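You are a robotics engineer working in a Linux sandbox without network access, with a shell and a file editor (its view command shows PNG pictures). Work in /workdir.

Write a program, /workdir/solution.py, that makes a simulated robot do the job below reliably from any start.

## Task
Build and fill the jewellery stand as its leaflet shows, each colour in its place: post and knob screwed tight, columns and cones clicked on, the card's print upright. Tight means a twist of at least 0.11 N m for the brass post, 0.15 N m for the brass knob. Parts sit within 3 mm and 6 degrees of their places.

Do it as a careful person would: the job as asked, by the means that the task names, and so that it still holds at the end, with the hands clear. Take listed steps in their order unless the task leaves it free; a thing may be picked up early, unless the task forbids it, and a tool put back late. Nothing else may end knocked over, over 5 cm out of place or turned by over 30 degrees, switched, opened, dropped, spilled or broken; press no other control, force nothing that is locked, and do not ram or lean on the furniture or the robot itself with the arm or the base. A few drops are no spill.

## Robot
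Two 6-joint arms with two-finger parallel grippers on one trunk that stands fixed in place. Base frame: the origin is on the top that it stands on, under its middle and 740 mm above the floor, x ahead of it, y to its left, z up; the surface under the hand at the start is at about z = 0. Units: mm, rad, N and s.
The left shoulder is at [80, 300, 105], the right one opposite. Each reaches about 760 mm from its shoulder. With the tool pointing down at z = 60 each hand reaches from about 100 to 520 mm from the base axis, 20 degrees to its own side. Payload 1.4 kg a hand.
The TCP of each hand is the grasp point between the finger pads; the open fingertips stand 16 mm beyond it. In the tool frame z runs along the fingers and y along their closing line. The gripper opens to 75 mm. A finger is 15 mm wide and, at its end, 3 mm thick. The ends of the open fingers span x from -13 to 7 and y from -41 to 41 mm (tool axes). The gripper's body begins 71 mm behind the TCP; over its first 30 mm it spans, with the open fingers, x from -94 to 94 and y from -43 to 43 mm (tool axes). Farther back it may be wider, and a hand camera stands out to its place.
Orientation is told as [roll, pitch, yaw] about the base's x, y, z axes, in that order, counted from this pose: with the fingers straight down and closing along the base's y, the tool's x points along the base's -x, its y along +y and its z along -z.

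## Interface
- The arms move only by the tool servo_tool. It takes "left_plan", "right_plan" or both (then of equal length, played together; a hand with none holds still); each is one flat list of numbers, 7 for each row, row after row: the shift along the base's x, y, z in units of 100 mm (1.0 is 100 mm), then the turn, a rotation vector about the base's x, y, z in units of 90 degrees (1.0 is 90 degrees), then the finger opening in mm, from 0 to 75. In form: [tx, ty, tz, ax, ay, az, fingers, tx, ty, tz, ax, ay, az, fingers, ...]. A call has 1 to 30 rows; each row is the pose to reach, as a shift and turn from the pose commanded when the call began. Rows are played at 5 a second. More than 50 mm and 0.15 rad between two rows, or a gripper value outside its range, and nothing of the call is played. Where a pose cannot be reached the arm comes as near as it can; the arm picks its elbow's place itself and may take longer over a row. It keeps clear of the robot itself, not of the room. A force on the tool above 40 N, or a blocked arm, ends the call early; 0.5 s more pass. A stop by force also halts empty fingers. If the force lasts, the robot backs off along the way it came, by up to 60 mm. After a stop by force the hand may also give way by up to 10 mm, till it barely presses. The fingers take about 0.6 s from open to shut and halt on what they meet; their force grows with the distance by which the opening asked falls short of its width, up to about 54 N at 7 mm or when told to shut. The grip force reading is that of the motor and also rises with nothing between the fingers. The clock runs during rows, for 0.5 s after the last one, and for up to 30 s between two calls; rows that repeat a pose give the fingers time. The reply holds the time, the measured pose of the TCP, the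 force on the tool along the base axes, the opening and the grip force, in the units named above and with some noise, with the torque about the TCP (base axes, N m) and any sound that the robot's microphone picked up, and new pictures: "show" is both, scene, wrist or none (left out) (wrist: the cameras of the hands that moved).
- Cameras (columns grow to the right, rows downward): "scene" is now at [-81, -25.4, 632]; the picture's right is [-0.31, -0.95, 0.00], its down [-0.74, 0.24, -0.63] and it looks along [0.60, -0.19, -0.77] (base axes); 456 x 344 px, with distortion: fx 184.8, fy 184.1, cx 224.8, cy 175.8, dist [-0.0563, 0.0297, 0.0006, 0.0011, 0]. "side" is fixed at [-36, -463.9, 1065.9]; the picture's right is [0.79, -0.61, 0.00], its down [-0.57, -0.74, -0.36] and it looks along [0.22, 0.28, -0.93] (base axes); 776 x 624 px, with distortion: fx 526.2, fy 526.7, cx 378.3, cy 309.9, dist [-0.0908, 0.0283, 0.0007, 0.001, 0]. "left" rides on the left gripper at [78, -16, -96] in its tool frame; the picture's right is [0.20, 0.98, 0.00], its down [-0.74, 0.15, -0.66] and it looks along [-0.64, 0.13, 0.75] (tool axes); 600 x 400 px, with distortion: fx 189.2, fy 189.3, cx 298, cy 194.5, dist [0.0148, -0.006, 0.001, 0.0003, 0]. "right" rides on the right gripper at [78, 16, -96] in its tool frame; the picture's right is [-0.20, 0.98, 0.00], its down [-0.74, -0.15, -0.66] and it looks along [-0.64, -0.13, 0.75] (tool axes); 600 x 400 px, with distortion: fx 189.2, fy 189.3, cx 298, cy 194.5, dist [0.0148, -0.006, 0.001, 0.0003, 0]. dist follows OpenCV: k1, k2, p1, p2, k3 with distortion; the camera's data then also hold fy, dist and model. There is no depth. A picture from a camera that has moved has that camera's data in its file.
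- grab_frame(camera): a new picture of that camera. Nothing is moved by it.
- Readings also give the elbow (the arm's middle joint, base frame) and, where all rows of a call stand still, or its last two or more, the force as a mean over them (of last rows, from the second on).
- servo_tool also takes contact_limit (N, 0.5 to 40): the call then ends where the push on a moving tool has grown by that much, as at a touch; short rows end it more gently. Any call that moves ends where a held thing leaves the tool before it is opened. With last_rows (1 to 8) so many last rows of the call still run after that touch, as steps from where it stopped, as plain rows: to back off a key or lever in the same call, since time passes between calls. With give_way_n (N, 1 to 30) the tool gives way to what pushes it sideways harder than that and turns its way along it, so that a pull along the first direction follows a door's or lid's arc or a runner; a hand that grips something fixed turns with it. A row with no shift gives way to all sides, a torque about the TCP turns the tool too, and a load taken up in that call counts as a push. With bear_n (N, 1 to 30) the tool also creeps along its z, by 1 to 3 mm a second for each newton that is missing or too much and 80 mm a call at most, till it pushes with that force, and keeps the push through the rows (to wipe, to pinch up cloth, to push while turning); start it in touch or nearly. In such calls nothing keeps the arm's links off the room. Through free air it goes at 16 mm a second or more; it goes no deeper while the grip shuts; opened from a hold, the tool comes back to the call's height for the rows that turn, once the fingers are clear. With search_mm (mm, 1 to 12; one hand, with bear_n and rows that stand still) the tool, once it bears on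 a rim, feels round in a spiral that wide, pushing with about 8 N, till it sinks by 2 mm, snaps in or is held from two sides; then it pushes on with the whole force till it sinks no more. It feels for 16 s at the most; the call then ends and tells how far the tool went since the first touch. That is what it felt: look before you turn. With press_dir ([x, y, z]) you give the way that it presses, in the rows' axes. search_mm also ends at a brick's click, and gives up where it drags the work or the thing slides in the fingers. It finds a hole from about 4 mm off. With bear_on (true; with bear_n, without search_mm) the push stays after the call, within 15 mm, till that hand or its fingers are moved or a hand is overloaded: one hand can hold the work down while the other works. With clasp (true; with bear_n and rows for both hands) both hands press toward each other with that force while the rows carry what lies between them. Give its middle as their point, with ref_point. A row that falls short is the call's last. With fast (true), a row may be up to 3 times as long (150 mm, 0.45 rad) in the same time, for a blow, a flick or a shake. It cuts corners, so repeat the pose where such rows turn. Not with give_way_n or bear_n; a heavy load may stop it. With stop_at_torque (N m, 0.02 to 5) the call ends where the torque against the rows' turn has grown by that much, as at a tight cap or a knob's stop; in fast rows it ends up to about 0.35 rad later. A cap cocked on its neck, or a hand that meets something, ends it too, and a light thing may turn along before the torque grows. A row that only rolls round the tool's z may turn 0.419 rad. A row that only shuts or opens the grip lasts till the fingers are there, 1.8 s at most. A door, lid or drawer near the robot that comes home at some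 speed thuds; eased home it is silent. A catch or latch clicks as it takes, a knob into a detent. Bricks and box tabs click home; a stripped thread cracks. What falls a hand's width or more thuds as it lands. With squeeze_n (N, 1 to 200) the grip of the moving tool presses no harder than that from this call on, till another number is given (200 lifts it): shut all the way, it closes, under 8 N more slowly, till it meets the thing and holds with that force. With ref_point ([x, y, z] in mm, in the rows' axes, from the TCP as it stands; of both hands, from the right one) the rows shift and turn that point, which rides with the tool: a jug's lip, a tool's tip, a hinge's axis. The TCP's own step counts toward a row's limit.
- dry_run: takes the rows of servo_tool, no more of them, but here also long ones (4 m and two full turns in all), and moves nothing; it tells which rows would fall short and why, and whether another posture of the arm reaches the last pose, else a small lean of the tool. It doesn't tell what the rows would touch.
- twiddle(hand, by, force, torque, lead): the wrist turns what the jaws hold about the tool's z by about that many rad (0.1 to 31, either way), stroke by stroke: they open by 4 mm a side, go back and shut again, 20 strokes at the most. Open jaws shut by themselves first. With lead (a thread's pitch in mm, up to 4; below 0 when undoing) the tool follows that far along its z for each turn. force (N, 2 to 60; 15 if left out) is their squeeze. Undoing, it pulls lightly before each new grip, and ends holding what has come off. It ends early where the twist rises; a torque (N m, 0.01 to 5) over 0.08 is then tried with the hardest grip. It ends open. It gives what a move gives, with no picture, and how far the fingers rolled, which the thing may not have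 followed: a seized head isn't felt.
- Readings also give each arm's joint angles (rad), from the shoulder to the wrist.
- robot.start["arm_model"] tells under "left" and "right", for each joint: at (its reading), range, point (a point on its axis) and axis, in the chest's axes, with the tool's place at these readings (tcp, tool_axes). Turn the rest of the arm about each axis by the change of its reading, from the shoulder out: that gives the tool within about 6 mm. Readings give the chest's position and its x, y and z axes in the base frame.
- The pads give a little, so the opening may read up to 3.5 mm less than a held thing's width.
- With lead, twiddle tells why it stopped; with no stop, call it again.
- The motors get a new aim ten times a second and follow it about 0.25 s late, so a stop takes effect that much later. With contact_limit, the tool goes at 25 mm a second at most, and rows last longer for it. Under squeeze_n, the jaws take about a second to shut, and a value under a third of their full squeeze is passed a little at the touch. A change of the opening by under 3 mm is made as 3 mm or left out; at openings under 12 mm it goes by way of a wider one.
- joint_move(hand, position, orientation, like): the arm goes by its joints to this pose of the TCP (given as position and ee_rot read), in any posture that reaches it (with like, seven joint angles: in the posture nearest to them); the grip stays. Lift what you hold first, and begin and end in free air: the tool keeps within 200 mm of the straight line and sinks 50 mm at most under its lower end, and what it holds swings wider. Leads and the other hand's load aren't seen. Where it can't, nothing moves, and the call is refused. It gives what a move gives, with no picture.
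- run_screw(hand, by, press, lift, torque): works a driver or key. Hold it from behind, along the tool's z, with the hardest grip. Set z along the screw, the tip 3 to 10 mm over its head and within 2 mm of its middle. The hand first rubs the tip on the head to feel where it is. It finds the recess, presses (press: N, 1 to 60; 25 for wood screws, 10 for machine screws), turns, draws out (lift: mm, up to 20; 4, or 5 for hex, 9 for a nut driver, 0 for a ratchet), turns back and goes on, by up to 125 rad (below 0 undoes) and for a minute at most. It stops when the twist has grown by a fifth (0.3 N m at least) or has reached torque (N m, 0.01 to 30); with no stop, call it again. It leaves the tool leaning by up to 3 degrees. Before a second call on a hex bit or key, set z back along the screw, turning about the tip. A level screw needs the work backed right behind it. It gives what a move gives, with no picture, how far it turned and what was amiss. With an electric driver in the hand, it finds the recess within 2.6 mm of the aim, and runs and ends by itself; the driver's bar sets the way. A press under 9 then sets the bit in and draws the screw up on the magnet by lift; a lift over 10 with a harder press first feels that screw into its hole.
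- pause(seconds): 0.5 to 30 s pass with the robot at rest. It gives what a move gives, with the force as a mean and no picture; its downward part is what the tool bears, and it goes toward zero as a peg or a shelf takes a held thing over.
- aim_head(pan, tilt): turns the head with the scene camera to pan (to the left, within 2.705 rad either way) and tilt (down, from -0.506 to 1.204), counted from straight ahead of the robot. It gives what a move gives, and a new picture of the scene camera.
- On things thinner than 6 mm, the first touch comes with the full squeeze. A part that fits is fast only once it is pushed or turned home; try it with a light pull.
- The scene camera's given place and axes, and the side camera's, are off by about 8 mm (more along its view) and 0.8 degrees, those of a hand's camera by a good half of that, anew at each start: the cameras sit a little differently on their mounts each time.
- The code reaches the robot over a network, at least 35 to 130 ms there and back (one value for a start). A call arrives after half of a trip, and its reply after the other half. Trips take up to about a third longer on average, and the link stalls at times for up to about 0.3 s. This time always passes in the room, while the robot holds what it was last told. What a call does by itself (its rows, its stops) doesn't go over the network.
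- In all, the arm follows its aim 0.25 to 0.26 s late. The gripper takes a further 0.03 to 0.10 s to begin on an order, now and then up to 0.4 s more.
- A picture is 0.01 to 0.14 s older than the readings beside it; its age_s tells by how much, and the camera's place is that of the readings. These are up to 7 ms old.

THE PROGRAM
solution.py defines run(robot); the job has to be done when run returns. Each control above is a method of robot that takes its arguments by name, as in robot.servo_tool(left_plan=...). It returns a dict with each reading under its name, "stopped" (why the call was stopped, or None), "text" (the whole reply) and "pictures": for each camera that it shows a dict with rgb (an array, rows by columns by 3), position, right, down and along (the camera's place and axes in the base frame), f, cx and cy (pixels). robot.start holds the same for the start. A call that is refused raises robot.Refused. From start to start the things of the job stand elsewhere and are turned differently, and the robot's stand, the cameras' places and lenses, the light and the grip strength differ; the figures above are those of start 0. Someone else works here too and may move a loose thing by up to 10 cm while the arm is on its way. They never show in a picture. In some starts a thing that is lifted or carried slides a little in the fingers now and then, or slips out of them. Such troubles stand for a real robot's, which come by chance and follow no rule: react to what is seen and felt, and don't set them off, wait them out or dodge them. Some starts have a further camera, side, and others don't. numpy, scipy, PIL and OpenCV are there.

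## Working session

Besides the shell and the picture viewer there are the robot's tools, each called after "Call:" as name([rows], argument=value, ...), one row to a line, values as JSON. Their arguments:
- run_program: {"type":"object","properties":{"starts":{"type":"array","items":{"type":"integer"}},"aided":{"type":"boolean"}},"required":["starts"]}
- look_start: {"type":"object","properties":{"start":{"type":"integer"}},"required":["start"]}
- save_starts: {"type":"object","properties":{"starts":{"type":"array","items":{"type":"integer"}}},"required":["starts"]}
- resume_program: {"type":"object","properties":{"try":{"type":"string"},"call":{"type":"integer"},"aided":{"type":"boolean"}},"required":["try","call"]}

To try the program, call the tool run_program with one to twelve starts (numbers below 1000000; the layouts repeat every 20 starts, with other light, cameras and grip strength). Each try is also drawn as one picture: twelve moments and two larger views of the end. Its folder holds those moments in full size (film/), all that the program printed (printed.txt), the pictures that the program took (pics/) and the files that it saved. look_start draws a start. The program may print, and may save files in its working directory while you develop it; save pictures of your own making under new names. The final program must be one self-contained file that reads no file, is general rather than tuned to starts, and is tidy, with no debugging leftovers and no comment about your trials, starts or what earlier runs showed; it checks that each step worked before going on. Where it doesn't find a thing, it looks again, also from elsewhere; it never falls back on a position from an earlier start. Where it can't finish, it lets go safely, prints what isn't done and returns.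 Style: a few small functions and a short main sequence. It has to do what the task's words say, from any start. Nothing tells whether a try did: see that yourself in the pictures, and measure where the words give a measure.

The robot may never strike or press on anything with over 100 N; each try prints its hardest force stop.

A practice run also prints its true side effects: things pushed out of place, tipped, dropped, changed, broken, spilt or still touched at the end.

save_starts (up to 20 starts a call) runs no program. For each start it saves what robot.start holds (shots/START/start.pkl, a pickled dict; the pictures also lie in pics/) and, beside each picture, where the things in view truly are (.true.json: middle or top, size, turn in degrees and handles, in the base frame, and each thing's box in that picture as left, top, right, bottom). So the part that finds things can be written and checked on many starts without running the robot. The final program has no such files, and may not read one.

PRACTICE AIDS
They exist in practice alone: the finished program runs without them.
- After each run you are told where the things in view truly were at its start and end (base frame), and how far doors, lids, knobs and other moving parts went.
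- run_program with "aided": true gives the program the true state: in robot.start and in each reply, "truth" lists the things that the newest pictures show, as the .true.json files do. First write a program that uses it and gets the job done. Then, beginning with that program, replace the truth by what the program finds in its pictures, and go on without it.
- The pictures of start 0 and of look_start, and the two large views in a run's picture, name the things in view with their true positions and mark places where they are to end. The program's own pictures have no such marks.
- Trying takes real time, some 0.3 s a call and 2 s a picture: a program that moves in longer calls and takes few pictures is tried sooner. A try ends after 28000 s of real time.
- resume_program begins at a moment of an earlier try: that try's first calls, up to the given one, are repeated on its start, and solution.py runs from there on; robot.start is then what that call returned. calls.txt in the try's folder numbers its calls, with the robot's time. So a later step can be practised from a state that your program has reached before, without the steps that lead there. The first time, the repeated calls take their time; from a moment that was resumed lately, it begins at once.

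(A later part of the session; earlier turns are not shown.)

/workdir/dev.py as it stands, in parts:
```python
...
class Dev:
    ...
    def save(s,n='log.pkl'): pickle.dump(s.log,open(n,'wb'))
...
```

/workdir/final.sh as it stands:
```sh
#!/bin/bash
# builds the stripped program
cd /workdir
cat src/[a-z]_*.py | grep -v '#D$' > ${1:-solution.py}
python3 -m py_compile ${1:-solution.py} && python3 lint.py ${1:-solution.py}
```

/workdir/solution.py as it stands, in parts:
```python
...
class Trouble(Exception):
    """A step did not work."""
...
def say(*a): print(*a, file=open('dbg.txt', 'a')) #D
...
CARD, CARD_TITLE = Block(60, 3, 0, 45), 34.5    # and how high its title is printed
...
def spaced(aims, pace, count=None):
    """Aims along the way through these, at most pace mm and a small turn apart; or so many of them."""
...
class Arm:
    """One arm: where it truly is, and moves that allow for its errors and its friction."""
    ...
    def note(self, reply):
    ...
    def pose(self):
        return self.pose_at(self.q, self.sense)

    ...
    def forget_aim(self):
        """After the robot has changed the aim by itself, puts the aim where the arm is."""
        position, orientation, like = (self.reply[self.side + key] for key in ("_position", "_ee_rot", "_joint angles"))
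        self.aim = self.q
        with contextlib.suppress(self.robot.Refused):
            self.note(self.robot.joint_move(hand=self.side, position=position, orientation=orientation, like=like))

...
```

```bash
cd /workdir && cat > x14.py <<'E'


_send, _rng, _seen = Arm.send, [], []


def send(self, aims, pace=40.0, rest=1, **options):
    if not _rng:
        _rng.append(np.random.default_rng(int(sum(self.robot.start["right_position"]) ** 2 * 7)))
    rng = _rng[0]
    if self.held and self.held.shape is not CARD and pace == 40 and self.origin is not (_seen or [None])[-1]:
        rows = spaced([self.aim] + aims, pace)
        if len(rows) > 7:
            _seen.append(self.origin)
            if rng.random() < 0.2:
                k = int(rng.integers(2, min(len(rows) - 2, 12)))
                plan = self.plan(rows[:k + 2])
                key = self.side + "_plan"
                for i in range(k - 1, k + 2):
                    plan[key][7 * i + 6] = min(self.width + 16, 75)
                self.note(self.robot.servo_tool(**plan))
                self.aim = rows[k + 1]
                if self.reply["stopped"]:
                    self.forget_aim()
                self.opening = min(self.width + 16, 75)
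                _send(self, [self.aim], rest=3)
                self.opening = 0
                _send(self, [self.aim], rest=5, show="scene")
                T = [(t["name"], np.round(t["centre"]).tolist(), t.get("tilt")) for t in self.reply.get("truth", []) if self.held.name in t["name"]]
                say("INJECT", self.held.name, self.side, self.pose[0], "w", self.width, T, "t%.0f" % self.reply["time"])
                raise Trouble("injected")
    return _send(self, aims, pace, rest, **options)


Arm.send = send
E
cat src/z_main.py x14.py > x7.py && ./build.sh x7.py; rm -f runs/0[0-2]*_start*/views.pkl; du -sh runs
```

```text
10G	runs
```

Call:
run_program(starts=[60,61,62,63,64,65,66,67,68,69], aided=true)

```text
start 60: the program ran to its end; ended at 1786 s after 1112 calls; force stops 0; side effects: none; picture: runs/033_start60/film.png
truly, at the start (base frame, mm): marble base middle [284.0, -228.0, 19.0], turned -83.0 degrees; red bangle middle [440.0, -31.0, 8.0], turned -179.0 degrees; yellow bangle middle [246.0, -14.0, 8.0], turned 174.0 degrees; green bangle middle [348.0, 115.0, 8.0], turned -167.0 degrees; blue bangle middle [155.0, 117.0, 8.0], turned 171.0 degrees; white bangle middle [536.0, 25.0, 8.0], turned 177.0 degrees; purple bangle middle [351.0, 21.0, 8.0], turned 177.0 degrees; gold ring middle [272.0, 124.0, 5.0], turned 162.0 degrees; pink ring middle [446.0, 106.0, 5.0], turned 150.0 degrees; teal ring middle [152.0, 208.0, 5.0], turned -168.0 degrees; trinket dish middle [305.0, -525.0, 8.0], turned -170.0 degrees; price card middle [164.0, -647.0, 31.0], turned -117.0 degrees; bangle column middle [446.0, -439.0, 41.0], turned -54.0 degrees; bangle column middle [391.0, -604.0, 41.0], turned -88.0 degrees; ring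 cone middle [155.0, -427.0, 22.0], turned -103.0 degrees; ring cone middle [311.0, -429.0, 22.0], turned -114.0 degrees
truly, at the end (base frame, mm): marble base middle [284.0, -228.0, 19.0], turned -83.0 degrees; red bangle middle [306.0, -124.0, 26.0], turned -112.0 degrees; yellow bangle middle [305.0, -123.0, 42.0], turned 171.0 degrees; green bangle middle [306.0, -125.0, 58.0], turned 133.0 degrees; blue bangle middle [331.0, -322.0, 26.0], turned 67.0 degrees; white bangle middle [332.0, -322.0, 42.0], turned 28.0 degrees; purple bangle middle [331.0, -321.0, 58.0], turned 88.0 degrees; gold ring middle [222.0, -126.0, 35.0], turned 116.0 degrees; pink ring middle [228.0, -179.0, 35.0], turned 60.0 degrees; teal ring middle [236.0, -232.0, 35.0], turned 148.0 degrees; trinket dish middle [324.0, -223.0, 116.0], turned -110.0 degrees; price card middle [242.0, -328.0, 41.0], turned -83.0 degrees; bangle column middle [332.0, -322.0, 59.0], turned -84.0 degrees; bangle column middle [306.0, -124.0, 59.0], turned 16.0 degrees; ring cone middle [228.0, -179.0, 40.0], turned 61.0 degrees; ring cone middle [235.0, -234.0, 40.0], turned 6.0 degrees

start 61: the program ran to its end; ended at 2488 s after 1537 calls; force stops 0; side effects: none; picture: runs/033_start61/film.png
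truly, at the start (base frame, mm): marble base middle [306.0, -234.0, 19.0], turned -99.0 degrees; red bangle middle [435.0, 6.0, 8.0], turned 177.0 degrees; yellow bangle middle [249.0, 8.0, 8.0], turned -176.0 degrees; green bangle middle [351.0, 113.0, 8.0], turned -170.0 degrees; blue bangle middle [251.0, 119.0, 8.0], turned 172.0 degrees; white bangle middle [454.0, 155.0, 8.0], turned -179.0 degrees; purple bangle middle [345.0, 7.0, 8.0], turned -179.0 degrees; gold ring middle [270.0, 233.0, 5.0], turned 166.0 degrees; pink ring middle [491.0, 81.0, 5.0], turned -177.0 degrees; teal ring middle [127.0, 72.0, 5.0], turned -167.0 degrees; trinket dish middle [352.0, -512.0, 8.0], turned -158.0 degrees; price card middle [364.0, -662.0, 31.0], turned -85.0 degrees; bangle column middle [447.0, -445.0, 41.0], turned -105.0 degrees; bangle column middle [473.0, -536.0, 41.0], turned -85.0 degrees; ring cone middle [166.0, -424.0, 22.0], turned -104.0 degrees; ring cone middle [297.0, -431.0, 22.0], turned -101.0 degrees
truly, at the end (base frame, mm): marble base middle [306.0, -234.0, 19.0], turned -99.0 degrees; red bangle middle [357.0, -141.0, 26.0], turned 118.0 degrees; yellow bangle middle [356.0, -141.0, 42.0], turned 171.0 degrees; green bangle middle [356.0, -140.0, 58.0], turned 107.0 degrees; blue bangle middle [323.0, -337.0, 26.0], turned 21.0 degrees; white bangle middle [326.0, -339.0, 42.0], turned 3.0 degrees; purple bangle middle [324.0, -337.0, 58.0], turned 76.0 degrees; gold ring middle [277.0, -117.0, 35.0], turned 75.0 degrees; pink ring middle [267.0, -170.0, 35.0], turned 124.0 degrees; teal ring middle [258.0, -224.0, 35.0], turned -168.0 degrees; trinket dish middle [346.0, -241.0, 116.0], turned -66.0 degrees; price card middle [236.0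, -319.0, 41.0], turned 81.0 degrees; bangle column middle [324.0, -338.0, 59.0], turned -135.0 degrees; bangle column middle [357.0, -141.0, 59.0], turned -11.0 degrees; ring cone middle [275.0, -117.0, 40.0], turned 31.0 degrees; ring cone middle [257.0, -226.0, 40.0], turned 3.0 degrees

start 62: the program ran to its end; ended at 552 s after 130 calls; force stops 0; side effects: none; picture: runs/033_start62/film.png
truly, at the start (base frame, mm): marble base middle [328.0, -236.0, 19.0], turned -73.0 degrees; red bangle middle [496.0, 6.0, 8.0], turned 174.0 degrees; yellow bangle middle [207.0, 5.0, 8.0], turned -163.0 degrees; green bangle middle [359.0, 114.0, 8.0], turned -180.0 degrees; blue bangle middle [212.0, 112.0, 8.0], turned 175.0 degrees; white bangle middle [463.0, 116.0, 8.0], turned -159.0 degrees; purple bangle middle [318.0, 5.0, 8.0], turned -166.0 degrees; gold ring middle [297.0, 196.0, 5.0], turned -169.0 degrees; pink ring middle [390.0, 234.0, 5.0], turned -171.0 degrees; teal ring middle [210.0, 230.0, 5.0], turned 180.0 degrees; trinket dish middle [349.0, -510.0, 8.0], turned -162.0 degrees; price card middle [182.0, -661.0, 31.0], turned -53.0 degrees; bangle column middle [438.0, -447.0, 41.0], turned -86.0 degrees; bangle column middle [446.0, -546.0, 41.0], turned -116.0 degrees; ring cone middle [218.0, -448.0, 22.0], turned -101.0 degrees; ring cone middle [305.0, -435.0, 22.0], turned -90.0 degrees
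truly, at the end (base frame, mm): marble base middle [328.0, -236.0, 19.0], turned -73.0 degrees; red bangle middle [496.0, 6.0, 8.0], turned 174.0 degrees; yellow bangle middle [207.0, 5.0, 8.0], turned -163.0 degrees; green bangle middle [359.0, 114.0, 8.0], turned -180.0 degrees; blue bangle middle [212.0, 112.0, 8.0], turned 175.0 degrees; white bangle middle [463.0, 116.0, 8.0], turned -159.0 degrees; purple bangle middle [318.0, 5.0, 8.0], turned -166.0 degrees; gold ring middle [297.0, 196.0, 5.0], turned -169.0 degrees; pink ring middle [390.0, 234.0, 5.0], turned -171.0 degrees; teal ring middle [210.0, 230.0, 5.0], turned 180.0 degrees; trinket dish middle [348.0, -509.0, 8.0], turned -162.0 degrees; price card middle [182.0, -661.0, 31.0], turned -53.0 degrees; bangle column middle [441.0, -445.0, 41.0], turned -83.0 degrees; bangle column middle [448.0, -547.0, 41.0], turned -116.0 degrees; ring cone middle [218.0, -448.0, 22.0], turned -101.0 degrees; ring cone middle [305.0, -435.0, 22.0], turned -90.0 degrees
Stopped: the arm finds no way. Not done: post, dish, knob, column, column, red bangle, blue bangle, yellow bangle, white bangle, green bangle, purple bangle, cone, cone, cone, gold ring, pink ring, teal ring, card.

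start 63: the program ran to its end; ended at 1855 s after 1144 calls; force stops 0; side effects: none; picture: runs/033_start63/film.png
truly, at the start (base frame, mm): marble base middle [329.0, -227.0, 19.0], turned -88.0 degrees; red bangle middle [444.0, 10.0, 8.0], turned 178.0 degrees; yellow bangle middle [166.0, -68.0, 8.0], turned 145.0 degrees; green bangle middle [356.0, 108.0, 8.0], turned -172.0 degrees; blue bangle middle [130.0, 104.0, 8.0], turned 153.0 degrees; white bangle middle [561.0, 68.0, 8.0], turned -172.0 degrees; purple bangle middle [325.0, 5.0, 8.0], turned 150.0 degrees; gold ring middle [315.0, 181.0, 5.0], turned -161.0 degrees; pink ring middle [353.0, 226.0, 5.0], turned -177.0 degrees; teal ring middle [232.0, 75.0, 5.0], turned 175.0 degrees; trinket dish middle [363.0, -514.0, 8.0], turned -180.0 degrees; price card middle [342.0, -629.0, 31.0], turned -107.0 degrees; bangle column middle [456.0, -467.0, 41.0], turned -92.0 degrees; bangle column middle [534.0, -518.0, 41.0], turned -55.0 degrees; ring cone middle [202.0, -375.0, 22.0], turned -76.0 degrees; ring cone middle [321.0, -412.0, 22.0], turned -93.0 degrees
truly, at the end (base frame, mm): marble base middle [329.0, -227.0, 19.0], turned -88.0 degrees; red bangle middle [361.0, -126.0, 26.0], turned -157.0 degrees; yellow bangle middle [361.0, -127.0, 42.0], turned 145.0 degrees; green bangle middle [360.0, -127.0, 58.0], turned 162.0 degrees; blue bangle middle [365.0, -326.0, 26.0], turned 49.0 degrees; white bangle middle [369.0, -326.0, 42.0], turned 53.0 degrees; purple bangle middle [368.0, -324.0, 58.0], turned 60.0 degrees; gold ring middle [277.0, -120.0, 35.0], turned 60.0 degrees; pink ring middle [277.0, -174.0, 35.0], turned 77.0 degrees; teal ring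 middle [279.0, -230.0, 35.0], turned -40.0 degrees; trinket dish middle [369.0, -227.0, 116.0], turned -105.0 degrees; price card middle [278.0, -324.0, 41.0], turned -88.0 degrees; bangle column middle [361.0, -126.0, 59.0], turned -17.0 degrees; bangle column middle [367.0, -326.0, 59.0], turned 65.0 degrees; ring cone middle [276.0, -119.0, 40.0], turned 43.0 degrees; ring cone middle [277.0, -174.0, 40.0], turned 41.0 degrees

start 64: the program ran to its end; ended at 1392 s after 523 calls; force stops 1, the hardest at 40 N; side effects: none; picture: runs/033_start64/film.png
truly, at the start (base frame, mm): marble base middle [330.0, -241.0, 19.0], turned -80.0 degrees; red bangle middle [486.0, 3.0, 8.0], turned -159.0 degrees; yellow bangle middle [179.0, -26.0, 8.0], turned 177.0 degrees; green bangle middle [350.0, 104.0, 8.0], turned -176.0 degrees; blue bangle middle [252.0, 96.0, 8.0], turned 179.0 degrees; white bangle middle [459.0, 130.0, 8.0], turned 163.0 degrees; purple bangle middle [356.0, -15.0, 8.0], turned 174.0 degrees; gold ring middle [388.0, 233.0, 5.0], turned 164.0 degrees; pink ring middle [328.0, 220.0, 5.0], turned -176.0 degrees; teal ring middle [169.0, 173.0, 5.0], turned -145.0 degrees; trinket dish middle [315.0, -521.0, 8.0], turned 159.0 degrees; price card middle [281.0, -639.0, 31.0], turned -110.0 degrees; bangle column middle [450.0, -445.0, 41.0], turned -90.0 degrees; bangle column middle [431.0, -581.0, 41.0], turned -67.0 degrees; ring cone middle [134.0, -326.0, 22.0], turned -74.0 degrees; ring cone middle [282.0, -435.0, 22.0], turned -91.0 degrees
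truly, at the end (base frame, mm): marble base middle [323.0, -489.0, 50.0], turned 124.0 degrees; red bangle middle [486.0, 3.0, 8.0], turned -159.0 degrees; yellow bangle middle [179.0, -26.0, 8.0], turned 177.0 degrees; green bangle middle [350.0, 104.0, 8.0], turned -176.0 degrees; blue bangle middle [252.0, 96.0, 8.0], turned 179.0 degrees; white bangle middle [459.0, 130.0, 8.0], turned 163.0 degrees; purple bangle middle [356.0, -15.0, 8.0], turned 174.0 degrees; gold ring middle [388.0, 233.0, 5.0], turned 164.0 degrees; pink ring middle [328.0, 220.0, 5.0], turned -176.0 degrees; teal ring middle [169.0, 173.0, 5.0], turned -145.0 degrees; trinket dish middle [307.0, -519.0, 150.0], turned 62.0 degrees; price card middle [226.0, -680.0, 31.0], turned -138.0 degrees; bangle column middle [356.0, -594.0, 77.0], turned -154.0 degrees; bangle column middle [246.0, -430.0, 109.0], turned -69.0 degrees; ring cone middle [134.0, -326.0, 22.0], turned -74.0 degrees; ring cone middle [282.0, -435.0, 22.0], turned -91.0 degrees
Stopped: stopped in row 6 (right hand): the held thing left the tool; the commanded pose is now the measured one. Not done: column, red bangle, blue bangle, yellow bangle, white bangle, green bangle, purple bangle, cone, cone, cone, gold ring, pink ring, teal ring, card.

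start 65: the program ran to its end; ended at 2550 s after 1444 calls; force stops 0; side effects: none; picture: runs/033_start65/film.png
truly, at the start (base frame, mm): marble base middle [311.0, -228.0, 19.0], turned -74.0 degrees; red bangle middle [464.0, 9.0, 8.0], turned -178.0 degrees; yellow bangle middle [106.0, -114.0, 8.0], turned 160.0 degrees; green bangle middle [347.0, 111.0, 8.0], turned 175.0 degrees; blue bangle middle [221.0, 7.0, 8.0], turned -145.0 degrees; white bangle middle [466.0, 122.0, 8.0], turned 174.0 degrees; purple bangle middle [346.0, 6.0, 8.0], turned -165.0 degrees; gold ring middle [283.0, 198.0, 5.0], turned 154.0 degrees; pink ring middle [244.0, 138.0, 5.0], turned -151.0 degrees; teal ring middle [179.0, 117.0, 5.0], turned 175.0 degrees; trinket dish middle [355.0, -535.0, 8.0], turned 141.0 degrees; price card middle [262.0, -669.0, 31.0], turned -96.0 degrees; bangle column middle [477.0, -446.0, 41.0], turned -114.0 degrees; bangle column middle [513.0, -529.0, 41.0], turned -69.0 degrees; ring cone middle [191.0, -436.0, 22.0], turned -60.0 degrees; ring cone middle [274.0, -440.0, 22.0], turned -87.0 degrees
truly, at the end (base frame, mm): marble base middle [311.0, -228.0, 19.0], turned -74.0 degrees; red bangle middle [317.0, -121.0, 26.0], turned -85.0 degrees; yellow bangle middle [318.0, -123.0, 42.0], turned 128.0 degrees; green bangle middle [317.0, -124.0, 58.0], turned 130.0 degrees; blue bangle middle [371.0, -315.0, 26.0], turned 115.0 degrees; white bangle middle [371.0, -315.0, 42.0], turned 24.0 degrees; purple bangle middle [370.0, -314.0, 58.0], turned 120.0 degrees; gold ring middle [233.0, -135.0, 35.0], turned 94.0 degrees; pink ring middle [247.0, -189.0, 35.0], turned 149.0 degrees; teal ring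 middle [263.0, -244.0, 35.0], turned 26.0 degrees; trinket dish middle [348.0, -218.0, 116.0], turned -159.0 degrees; price card middle [283.0, -334.0, 41.0], turned -75.0 degrees; bangle column middle [317.0, -122.0, 59.0], turned 6.0 degrees; bangle column middle [371.0, -315.0, 59.0], turned -99.0 degrees; ring cone middle [233.0, -136.0, 40.0], turned 87.0 degrees; ring cone middle [248.0, -189.0, 40.0], turned -62.0 degrees

start 66: the program ran to its end; ended at 1790 s after 1173 calls; force stops 0; side effects: none; picture: runs/033_start66/film.png
truly, at the start (base frame, mm): marble base middle [297.0, -234.0, 19.0], turned -82.0 degrees; red bangle middle [439.0, -10.0, 8.0], turned 176.0 degrees; yellow bangle middle [117.0, -110.0, 8.0], turned -178.0 degrees; green bangle middle [225.0, -13.0, 8.0], turned -180.0 degrees; blue bangle middle [236.0, 102.0, 8.0], turned 175.0 degrees; white bangle middle [418.0, 102.0, 8.0], turned -148.0 degrees; purple bangle middle [319.0, -13.0, 8.0], turned 174.0 degrees; gold ring middle [322.0, 137.0, 5.0], turned -171.0 degrees; pink ring middle [447.0, 222.0, 5.0], turned 172.0 degrees; teal ring middle [149.0, 172.0, 5.0], turned 165.0 degrees; trinket dish middle [402.0, -510.0, 8.0], turned -173.0 degrees; price card middle [289.0, -632.0, 31.0], turned -98.0 degrees; bangle column middle [453.0, -336.0, 41.0], turned -68.0 degrees; bangle column middle [506.0, -543.0, 41.0], turned -108.0 degrees; ring cone middle [265.0, -482.0, 22.0], turned -110.0 degrees; ring cone middle [318.0, -435.0, 22.0], turned -64.0 degrees
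truly, at the end (base frame, mm): marble base middle [297.0, -234.0, 19.0], turned -82.0 degrees; red bangle middle [319.0, -131.0, 26.0], turned -170.0 degrees; yellow bangle middle [319.0, -132.0, 42.0], turned 168.0 degrees; green bangle middle [319.0, -132.0, 58.0], turned -165.0 degrees; blue bangle middle [346.0, -327.0, 26.0], turned 70.0 degrees; white bangle middle [345.0, -329.0, 42.0], turned 92.0 degrees; purple bangle middle [346.0, -328.0, 58.0], turned 83.0 degrees; gold ring middle [234.0, -133.0, 35.0], turned 146.0 degrees; pink ring middle [242.0, -186.0, 35.0], turned 153.0 degrees; teal ring middle [250.0, -240.0, 35.0], turned 150.0 degrees; trinket dish middle [337.0, -228.0, 116.0], turned -128.0 degrees; price card middle [255.0, -334.0, 41.0], turned -83.0 degrees; bangle column middle [345.0, -328.0, 59.0], turned -132.0 degrees; bangle column middle [319.0, -130.0, 59.0], turned -18.0 degrees; ring cone middle [248.0, -241.0, 40.0], turned 25.0 degrees; ring cone middle [233.0, -132.0, 40.0], turned 40.0 degrees

start 67: the program ran to its end; ended at 611 s after 138 calls; force stops 0; side effects: none; picture: runs/033_start67/film.png
truly, at the start (base frame, mm): marble base middle [317.0, -242.0, 19.0], turned -92.0 degrees; red bangle middle [446.0, -14.0, 8.0], turned 178.0 degrees; yellow bangle middle [118.0, -36.0, 8.0], turned 175.0 degrees; green bangle middle [352.0, 95.0, 8.0], turned 177.0 degrees; blue bangle middle [179.0, 84.0, 8.0], turned -169.0 degrees; white bangle middle [448.0, 121.0, 8.0], turned 171.0 degrees; purple bangle middle [311.0, -27.0, 8.0], turned 174.0 degrees; gold ring middle [298.0, 172.0, 5.0], turned 174.0 degrees; pink ring middle [397.0, 232.0, 5.0], turned 152.0 degrees; teal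 ring middle [140.0, 184.0, 5.0], turned -149.0 degrees; trinket dish middle [346.0, -504.0, 8.0], turned -178.0 degrees; price card middle [355.0, -627.0, 31.0], turned -117.0 degrees; bangle column middle [445.0, -444.0, 41.0], turned -77.0 degrees; bangle column middle [572.0, -454.0, 41.0], turned -101.0 degrees; ring cone middle [221.0, -446.0, 22.0], turned -53.0 degrees; ring cone middle [195.0, -349.0, 22.0], turned -98.0 degrees
truly, at the end (base frame, mm): marble base middle [317.0, -242.0, 19.0], turned -92.0 degrees; red bangle middle [446.0, -14.0, 8.0], turned 178.0 degrees; yellow bangle middle [118.0, -36.0, 8.0], turned 175.0 degrees; green bangle middle [352.0, 95.0, 8.0], turned 177.0 degrees; blue bangle middle [179.0, 84.0, 8.0], turned -169.0 degrees; white bangle middle [448.0, 121.0, 8.0], turned 171.0 degrees; purple bangle middle [311.0, -27.0, 8.0], turned 174.0 degrees; gold ring middle [298.0, 172.0, 5.0], turned 174.0 degrees; pink ring middle [397.0, 232.0, 5.0], turned 152.0 degrees; teal ring middle [140.0, 184.0, 5.0], turned -149.0 degrees; trinket dish middle [346.0, -504.0, 8.0], turned -178.0 degrees; price card middle [355.0, -626.0, 31.0], turned -116.0 degrees; bangle column middle [445.0, -445.0, 41.0], turned -77.0 degrees; bangle column middle [572.0, -454.0, 41.0], turned -101.0 degrees; ring cone middle [221.0, -446.0, 22.0], turned -53.0 degrees; ring cone middle [195.0, -349.0, 22.0], turned -98.0 degrees
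Stopped: the arm finds no way. Not done: post, dish, knob, column, column, red bangle, blue bangle, yellow bangle, white bangle, green bangle, purple bangle, cone, cone, cone, gold ring, pink ring, teal ring, card.

start 68: the program ran to its end; ended at 2316 s after 1486 calls; force stops 0; side effects: none; picture: runs/033_start68/film.png
truly, at the start (base frame, mm): marble base middle [301.0, -236.0, 19.0], turned -85.0 degrees; red bangle middle [460.0, -107.0, 8.0], turned -178.0 degrees; yellow bangle middle [175.0, 10.0, 8.0], turned 171.0 degrees; green bangle middle [351.0, 122.0, 8.0], turned -168.0 degrees; blue bangle middle [231.0, 104.0, 8.0], turned 177.0 degrees; white bangle middle [512.0, 29.0, 8.0], turned 174.0 degrees; purple bangle middle [312.0, 6.0, 8.0], turned 173.0 degrees; gold ring middle [432.0, 131.0, 5.0], turned -141.0 degrees; pink ring middle [344.0, 237.0, 5.0], turned -161.0 degrees; teal ring middle [227.0, 220.0, 5.0], turned -167.0 degrees; trinket dish middle [364.0, -531.0, 8.0], turned 173.0 degrees; price card middle [298.0, -638.0, 31.0], turned -105.0 degrees; bangle column middle [451.0, -464.0, 41.0], turned -79.0 degrees; bangle column middle [458.0, -576.0, 41.0], turned -81.0 degrees; ring cone middle [279.0, -486.0, 22.0], turned -118.0 degrees; ring cone middle [226.0, -472.0, 22.0], turned -101.0 degrees
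truly, at the end (base frame, mm): marble base middle [301.0, -236.0, 19.0], turned -85.0 degrees; red bangle middle [328.0, -133.0, 26.0], turned 151.0 degrees; yellow bangle middle [327.0, -133.0, 42.0], turned 156.0 degrees; green bangle middle [327.0, -132.0, 58.0], turned 112.0 degrees; blue bangle middle [343.0, -333.0, 26.0], turned 72.0 degrees; white bangle middle [345.0, -332.0, 42.0], turned -150.0 degrees; purple bangle middle [345.0, -332.0, 58.0], turned 83.0 degrees; gold ring middle [242.0, -130.0, 35.0], turned 145.0 degrees; pink ring middle [245.0, -186.0, 35.0], turned 124.0 degrees; teal ring middle [253.0, -240.0, 35.0], turned 119.0 degrees; trinket dish middle [340.0, -233.0, 116.0], turned -141.0 degrees; price card middle [255.0, -334.0, 41.0], turned -85.0 degrees; bangle column middle [327.0, -133.0, 59.0], turned -4.0 degrees; bangle column middle [345.0, -332.0, 59.0], turned 39.0 degrees; ring cone middle [251.0, -240.0, 40.0], turned 16.0 degrees; ring cone middle [247.0, -185.0, 40.0], turned 57.0 degrees

start 69: the program ran to its end; ended at 2073 s after 1538 calls; force stops 0; side effects: none; picture: runs/033_start69/film.png
truly, at the start (base frame, mm): marble base middle [299.0, -235.0, 19.0], turned -82.0 degrees; red bangle middle [445.0, -1.0, 8.0], turned -171.0 degrees; yellow bangle middle [230.0, 4.0, 8.0], turned -174.0 degrees; green bangle middle [351.0, 97.0, 8.0], turned 177.0 degrees; blue bangle middle [254.0, 124.0, 8.0], turned -174.0 degrees; white bangle middle [543.0, 86.0, 8.0], turned -167.0 degrees; purple bangle middle [346.0, -11.0, 8.0], turned 173.0 degrees; gold ring middle [425.0, 196.0, 5.0], turned 176.0 degrees; pink ring middle [331.0, 224.0, 5.0], turned 160.0 degrees; teal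 ring middle [129.0, 104.0, 5.0], turned 160.0 degrees; trinket dish middle [247.0, -544.0, 8.0], turned 159.0 degrees; price card middle [289.0, -665.0, 31.0], turned -121.0 degrees; bangle column middle [440.0, -453.0, 41.0], turned -103.0 degrees; bangle column middle [498.0, -527.0, 41.0], turned -94.0 degrees; ring cone middle [124.0, -391.0, 22.0], turned -101.0 degrees; ring cone middle [256.0, -450.0, 22.0], turned -76.0 degrees
truly, at the end (base frame, mm): marble base middle [299.0, -235.0, 19.0], turned -82.0 degrees; red bangle middle [319.0, -131.0, 26.0], turned 129.0 degrees; yellow bangle middle [319.0, -132.0, 42.0], turned -160.0 degrees; green bangle middle [319.0, -131.0, 58.0], turned 117.0 degrees; blue bangle middle [348.0, -328.0, 26.0], turned 51.0 degrees; white bangle middle [350.0, -329.0, 42.0], turned 43.0 degrees; purple bangle middle [348.0, -329.0, 58.0], turned 97.0 degrees; gold ring middle [234.0, -134.0, 35.0], turned 101.0 degrees; pink ring middle [243.0, -188.0, 35.0], turned 118.0 degrees; teal ring middle [252.0, -243.0, 35.0], turned 85.0 degrees; trinket dish middle [338.0, -229.0, 116.0], turned -126.0 degrees; price card middle [259.0, -336.0, 41.0], turned -82.0 degrees; bangle column middle [349.0, -329.0, 59.0], turned -103.0 degrees; bangle column middle [319.0, -131.0, 59.0], turned -19.0 degrees; ring cone middle [234.0, -134.0, 40.0], turned 12.0 degrees; ring cone middle [250.0, -242.0, 40.0], turned 44.0 degrees
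```

```bash
cd /workdir
for s in 60 61 62 63 64 65 66 67 68 69; do echo "== $s"; grep "INJECT\|TROUBLE\|END" runs/033_start$s/dbg.txt | grep -v "'injected'" | sed 's/Trouble//; s/TROUBLE//; s/stopped in row//' | cut -c1-135; done
```

```text
== 60
INJECT red bangle right [400.9 -70.5 173.9] w 0.0 [('red bangle', [438.0, -33.0, 8.0], 0)] t732
INJECT red bangle right [367.4 -84.9 149. ] w 0.0 [('red bangle', [423.0, -40.0, 8.0], 0)] t778
 ('the yellow bangle is not on its place') t960
INJECT teal ring left [165.1 156.6  50.9] w 0.0 [('teal ring', [152.0, 208.0, 5.0], 0)] t1581
INJECT teal ring right [ 227.6 -151.1  120.8] w 0.0 [('teal ring', [168.0, -47.0, 5.0], 0)] t1661
END 0 t1786 cpu 151
== 61
INJECT dish right [ 369.6 -409.7  206.9] w 0.0 [('trinket dish', [360.0, -519.0, 8.0], 0)] t364
INJECT yellow bangle right [ 335.2 -110.9  172.8] w 0.0 [('yellow bangle', [269.0, -21.0, 8.0], 0)] t1087
 ('the white bangle is not on its place') t1276
INJECT green bangle right [267.7 -71.9 183. ] w 0.0 [('green bangle', [170.0, -22.0, 8.0], 0)] t1360
INJECT cone right [ 341.3 -326.2  224.7] w 0.0 [('ring cone', [275.0, -117.0, 40.0], 0), ('ring cone', [297.0, -431.0, 22.0], 0)] t1577
INJECT cone right [ 315.9 -469.6  102.2] w 0.0 [('ring cone', [275.0, -117.0, 40.0], 0), ('ring cone', [297.0, -431.0, 22.0], 0)] t1646
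 ('the card is not on its place') t2424
END 0 t2488 cpu 321
== 62
INJECT post right [ 393.5 -324.5  187.2] w 0.0 [] t114
 ('the arm finds no way') t146
 ('the arm finds no way') t204
 ('the arm finds no way') t280
 ('the arm finds no way') t337
 ('the arm finds no way') t419
 ('the arm finds no way') t518
END 18 t552 cpu 436
== 63
INJECT column right [ 461.4 -440.7  123. ] w 0.0 [('bangle column', [361.0, -126.0, 59.0], 0), ('bangle column', [496.0, -490.0, 41.0],
INJECT red bangle left [291.3 -41.   85.9] w 0.0 [('red bangle', [420.0, -11.0, 8.0], 0)] t853
 ('the blue bangle is not on its place') t986
 ('the white bangle is not where it was') t1102
INJECT green bangle left [209.   14.3 100.2] w 0.0 [('green bangle', [327.0, 76.0, 8.0], 0)] t1237
INJECT green bangle left [122.6   1.8  73.9] w 0.0 [('green bangle', [202.0, 16.0, 8.0], 0)] t1279
INJECT green bangle right [289.2 -51.  175.7] w 0.0 [('green bangle', [207.0, 34.0, 8.0], 0)] t1326
END 0 t1855 cpu 179
== 64
INJECT post right [ 417.4 -438.5  231.9] w 0.0 [] t120
INJECT post right [ 259.8 -514.2  110.1] w 0.0 [] t439
 (' 2 (right hand): the force on the tool passed its limit at 40 N (the readings are from after the stop); the commanded pose is now th
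 ('the base is not in sight') t1260
 ('the base is not in sight') t1286
 ('the base is not in sight') t1312
 ('the base is not in sight') t1338
 ('the base is not in sight') t1364
 (' 6 (right hand): the held thing left the tool; the commanded pose is now the measured one') t1386
END 14 t1392 cpu 524
== 65
INJECT post right [ 424.1 -454.1  202.1] w 0.0 [] t111
 ('the column is not to be found') t1263
INJECT red bangle left [163.5 -15.7 116.4] w 0.0 [('red bangle', [280.0, -40.0, 8.0], 0)] t1567
INJECT blue bangle right [ 373.5 -221.   196.4] w 0.0 [('blue bangle', [486.0, -216.0, 8.0], 0)] t1671
INJECT blue bangle right [ 449.5 -264.7  162.7] w 0.0 [('blue bangle', [457.0, -225.0, 8.0], 0)] t1721
INJECT cone right [ 270.1 -226.6  141.3] w 0.0 [('ring cone', [233.0, -136.0, 40.0], 0), ('ring cone', [300.0, -301.0, 40.0], 0)] t2136
INJECT gold ring left [242.1 102.1  89.9] w 0.0 [('gold ring', [283.0, 198.0, 5.0], 0)] t2294
END 0 t2550 cpu 572
== 66
INJECT dish right [ 385.5 -358.4  166.9] w 0.0 [('trinket dish', [409.0, -491.0, 8.0], 0)] t343
 ('the column is not where it was') t738
INJECT pink ring right [ 218.  -144.5  125.5] w 0.0 [('pink ring', [284.0, -47.0, 5.0], 180)] t1522
INJECT pink ring right [267.3 -78.9 173.8] w 0.0 [('pink ring', [286.0, -46.0, 5.0], 180)] t1562
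INJECT teal ring right [177.6 -56.2 124.1] w 0.0 [('teal ring', [119.0, -2.0, 5.0], 0)] t1681
END 0 t1790 cpu 157
== 67
INJECT post right [ 416.3 -299.9  229.8] w 0.0 [] t115
 ('the arm finds no way') t169
 ('the arm finds no way') t239
 ('the arm finds no way') t338
 ('the arm finds no way') t416
 ('the arm finds no way') t500
 ('the arm finds no way') t576
END 18 t610 cpu 560
== 68
 (' 7 (right hand): the held thing left the tool; the commanded pose is now the measured one') t110
 ('the blue bangle is not on its place') t1025
 ('the blue bangle is not on its place') t1081
 ('the blue bangle is not on its place') t1139
INJECT white bangle right [263.9 -95.2 205.7] w 0.0 [('white bangle', [170.0, -110.0, 8.0], 180)] t1346
 ('the white bangle is not on its place') t1436
 ('the white bangle is not on its place') t1490
INJECT green bangle left [214.2  20.8  97.6] w 0.0 [('green bangle', [337.0, 86.0, 8.0], 0)] t1580
INJECT green bangle left [179.5  12.5  98.5] w 0.0 [('green bangle', [286.0, 36.0, 18.0], 19)] t1620
 ('the green bangle is not where it was') t1651
 ('the cone is not where it was') t1837
INJECT pink ring right [169.1 -55.2 131.1] w 0.0 [('pink ring', [101.0, -7.0, 5.0], 0)] t2121
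END 0 t2316 cpu 225
== 69
INJECT dish right [ 253.4 -544.   198.1] w 0.0 [('trinket dish', [245.0, -543.0, 8.0], 0)] t325
INJECT yellow bangle right [279.2 -36.2 177.8] w 0.0 [('yellow bangle', [241.0, 28.0, 8.0], 0)] t1012
INJECT yellow bangle right [ 324.9 -134.9  170.3] w 0.0 [('yellow bangle', [301.0, -21.0, 17.0], 18)] t1066
INJECT yellow bangle right [162.7 -27.4  47.2] w 0.0 [('yellow bangle', [219.0, -17.0, 8.0], 0)] t1120
INJECT yellow bangle right [ 314.5 -107.5  174.4] w 0.0 [('yellow bangle', [228.0, -14.0, 8.0], 0)] t1168
INJECT cone right [ 212.  -491.6   96.4] w 0.0 [('ring cone', [185.0, -476.0, 22.0], 0), ('ring cone', [256.0, -450.0, 22.0], 0)] t1559
INJECT pink ring right [ 242.6 -153.6  125.3] w 0.0 [('pink ring', [187.0, -51.0, 5.0], 0)] t1876
INJECT pink ring right [ 240.2 -135.2  126. ] w 0.0 [('pink ring', [197.0, -35.0, 5.0], 0)] t1916
END 0 t2073 cpu 220
```

```bash
cd /workdir && for s in 62 67; do echo "== $s"; awk '/INJECT/{f=1} f' runs/033_start$s/dbg.txt | grep "found\|pick\|TROUBLE" | cut -c1-170 | head -9; done; python3 - <<'E'
from PIL import Image
import glob
ims=[]
for s in (62,67):
    fs=sorted(glob.glob(f'/workdir/runs/033_start{s}/pics/*_right.png'))
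    print(s,len(fs),fs[-6:])
    ims+= [Image.open(f) for f in fs[-4:-2]]
W=Image.new('RGB',(1200,800))
for i,im in enumerate(ims): W.paste(im,(600*(i%2),400*(i//2)))
W.save('/workdir/v/m.png')
E
```

```text
== 62
TROUBLE Trouble('injected') t114
  found post [ 449.4 -474.2    9. ] [(46, 0.79, 89, 0), (32, 0.74, 79, 5), (31, 0.71, 79, 5), (25, 0.65, 92, 11), (9, 0.57, 92, 110), (7, 0.56, 101, 95)]
  found post [ 450.1 -475.3   10.1] [(106, 0.9, 89, 0), (106, 0.77, 89, 3), (106, 0.77, 89, 4), (104, 0.9, 89, 2), (82, 0.9, 92, 9), (81, 0.9, 92, 9)]
pick post right [ 450.1 -475.3   10.1] tilt 1.56 cost 129.4 t146
TROUBLE Trouble('the arm finds no way') t146
  found post [ 450.3 -474.6    7.7] [(49, 0.8, 88, 0), (48, 0.81, 89, 2), (35, 0.75, 80, 7), (20, 0.59, 95, 16), (10, 0.57, 100, 96), (10, 0.55, 91, 90)]
  found post [ 450.4 -476.1    6.9] [(97, 0.86, 88, 0), (96, 0.75, 89, 3), (96, 0.75, 89, 4), (93, 0.85, 89, 4), (76, 0.7, 84, 6), (75, 0.81, 93, 8)]
pick post right [ 450.4 -476.1    6.9] tilt 1.53 cost 128.3 t204
TROUBLE Trouble('the arm finds no way') t204
== 67
TROUBLE Trouble('injected') t115
  found post [ 433.1 -425.8    8.3] [(78, 0.91, 88, 0), (77, 0.91, 88, 0), (66, 0.92, 78, 3), (51, 0.79, 106, 29), (18, 0.6, 108, 94), (18, 0.6, 108, 94)]
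  found post [ 432.2 -426.    11.9] [(204, 0.96, 91, 0), (202, 0.96, 91, 0), (193, 0.93, 89, 4), (193, 0.93, 88, 3), (192, 0.94, 90, 3), (178, 0.94, 85, 2)]
pick post right [ 432.2 -426.    11.9] tilt 1.59 cost 115.7 t169
TROUBLE Trouble('the arm finds no way') t169
  found post [ 432.7 -426.    11. ] [(70, 0.87, 91, 0), (70, 0.87, 91, 1), (69, 0.87, 90, 1), (65, 0.88, 96, 12), (60, 0.88, 93, 7), (45, 0.82, 65, 8)]
  found post [ 433.  -426.    11.4] [(197, 0.96, 91, 0), (196, 0.91, 89, 3), (196, 0.97, 91, 0), (194, 0.97, 90, 0), (193, 0.9, 88, 2), (177, 0.97, 92, 3)]
pick post right [ 433.  -426.    11.4] tilt 1.58 cost 115.7 t239
TROUBLE Trouble('the arm finds no way') t239
62 43 ['/workdir/runs/033_start62/pics/142_right.png', '/workdir/runs/033_start62/pics/144_right.png', '/workdir/runs/033_start62/pics/146_right.png', '/workdir/runs/033_start62/pics/149_right.png', '/workdir/runs/033_start62/pics/151_right.png', '/workdir/runs/033_start62/pics/153_right.png']
67 46 ['/workdir/runs/033_start67/pics/150_right.png', '/workdir/runs/033_start67/pics/155_right.png', '/workdir/runs/033_start67/pics/157_right.png', '/workdir/runs/033_start67/pics/159_right.png', '/workdir/runs/033_start67/pics/162_right.png', '/workdir/runs/033_start67/pics/164_right.png']
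```

View /workdir/v/m.png

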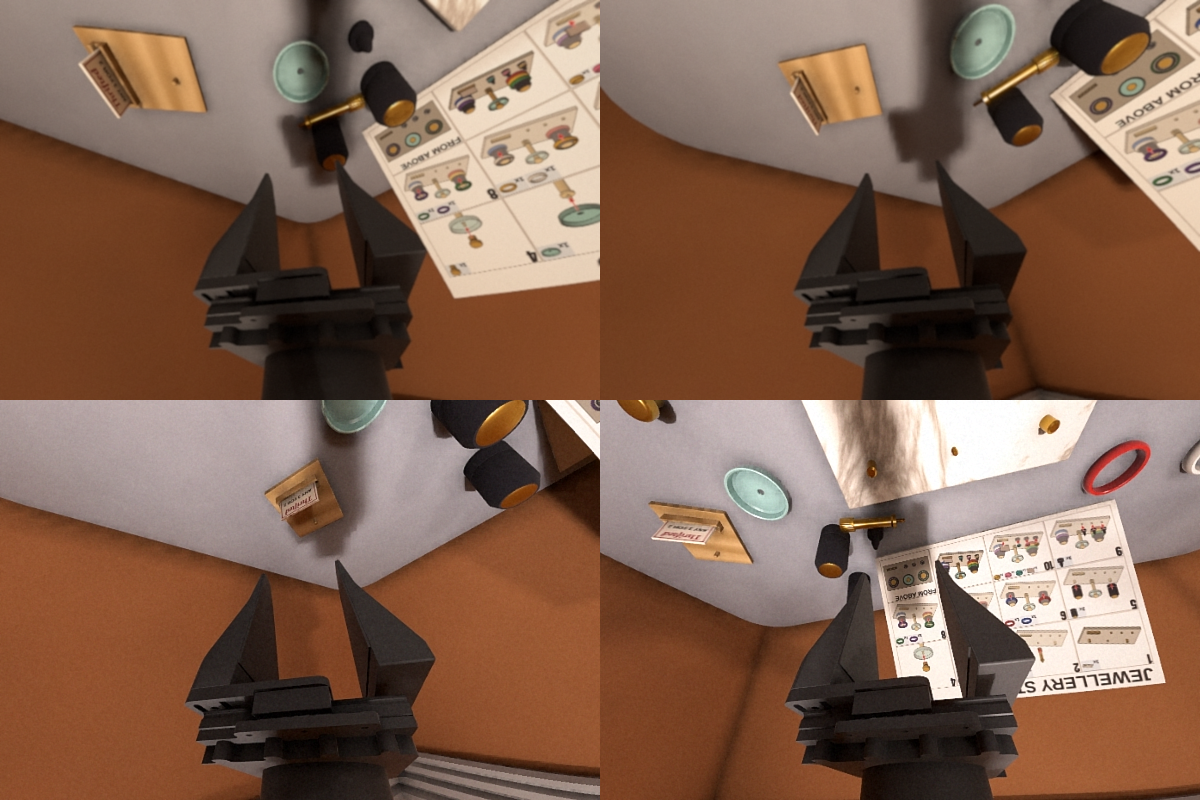

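```bash
cd /workdir && cp -r src src_032 2>/dev/null; wc -l src/*.py && cat src/z_main.py && cat build.sh final.sh
```

```text
   121 src/a_geom.py
   267 src/b_shapes.py
   251 src/c_vision.py
   322 src/d_arm.py
    80 src/e_plan.py
   289 src/f_cell.py
   252 src/g_hand.py
   298 src/h_steps.py
    60 src/z_main.py
  1940 total


# ---------------------------------------------------------------- the job

def back_off(cell):
    """Stops pushing, notices a part that has slipped out, opens a hand that holds no loose part and lifts it."""
    arm = cell.arm
    arm.relax()
    if arm.held and arm.width < 0.8:
        say("DROPPED", arm.held.name, arm.pose[0]) #D
        cell.give_back(arm, dropped=True)
    if not arm.held and arm.opening == 0:
        arm.grip(min(arm.width + 20, 75))
    cell.withdraw()


def recover(cell):
    """After trouble, gets the hand clear, makes sure of the base and sets down what the hand holds."""
    arm = cell.arm
    arm.shunned += [arm.stance] if arm.stance else []
    back_off(cell)
    if arm is cell.right and cell.gauge.base:
        cell.check_base()
    if arm.held and arm.held.shape is not CARD:
        set_aside(cell)


def persist(cell, action, *arguments, attempts=7):
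    """Does an action, and again after trouble."""
    for attempt in range(attempts):
        try:
            if attempt:
                recover(cell)
            return action(cell, *arguments)
        except (Trouble, cell.robot.Refused) as trouble:
            say("TROUBLE", repr(trouble)[:300], "t%.0f" % cell.arm.reply["time"]) #D
            reason = str(trouble)
    raise Trouble(reason)


def finish(cell):
    """Leaves the hands empty and clear of the work."""
    back_off(cell)
    if cell.arm.held:
        set_aside(cell)
    cell.park()


def run(robot):
    cell, steps = Cell(robot), leaflet_steps()
    try:
        persist(cell, Cell.survey, attempts=3)
        while steps:
            persist(cell, assemble, steps[0])
            steps.pop(0)
    except Trouble as trouble:
        print(f"Stopped: {trouble}. Not done: {', '.join(step.piece.name for step in steps)}.")
    with contextlib.suppress(Trouble):
        persist(cell, finish, attempts=3)
    say("END", len(steps), "t%.0f" % cell.arm.reply["time"], "cpu %.0f" % __import__("time").process_time()) #D
#!/bin/bash
# usage: build.sh [body]   (default: src/z_main.py)
cd /workdir
cat src/[a-y]_*.py > lib.py
cat lib.py ${1:-src/z_main.py} > solution.py
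python3 -m py_compile solution.py
#!/bin/bash
# builds the stripped program
cd /workdir
cat src/[a-z]_*.py | grep -v '#D$' > ${1:-solution.py}
python3 -m py_compile ${1:-solution.py} && python3 lint.py ${1:-solution.py}
```

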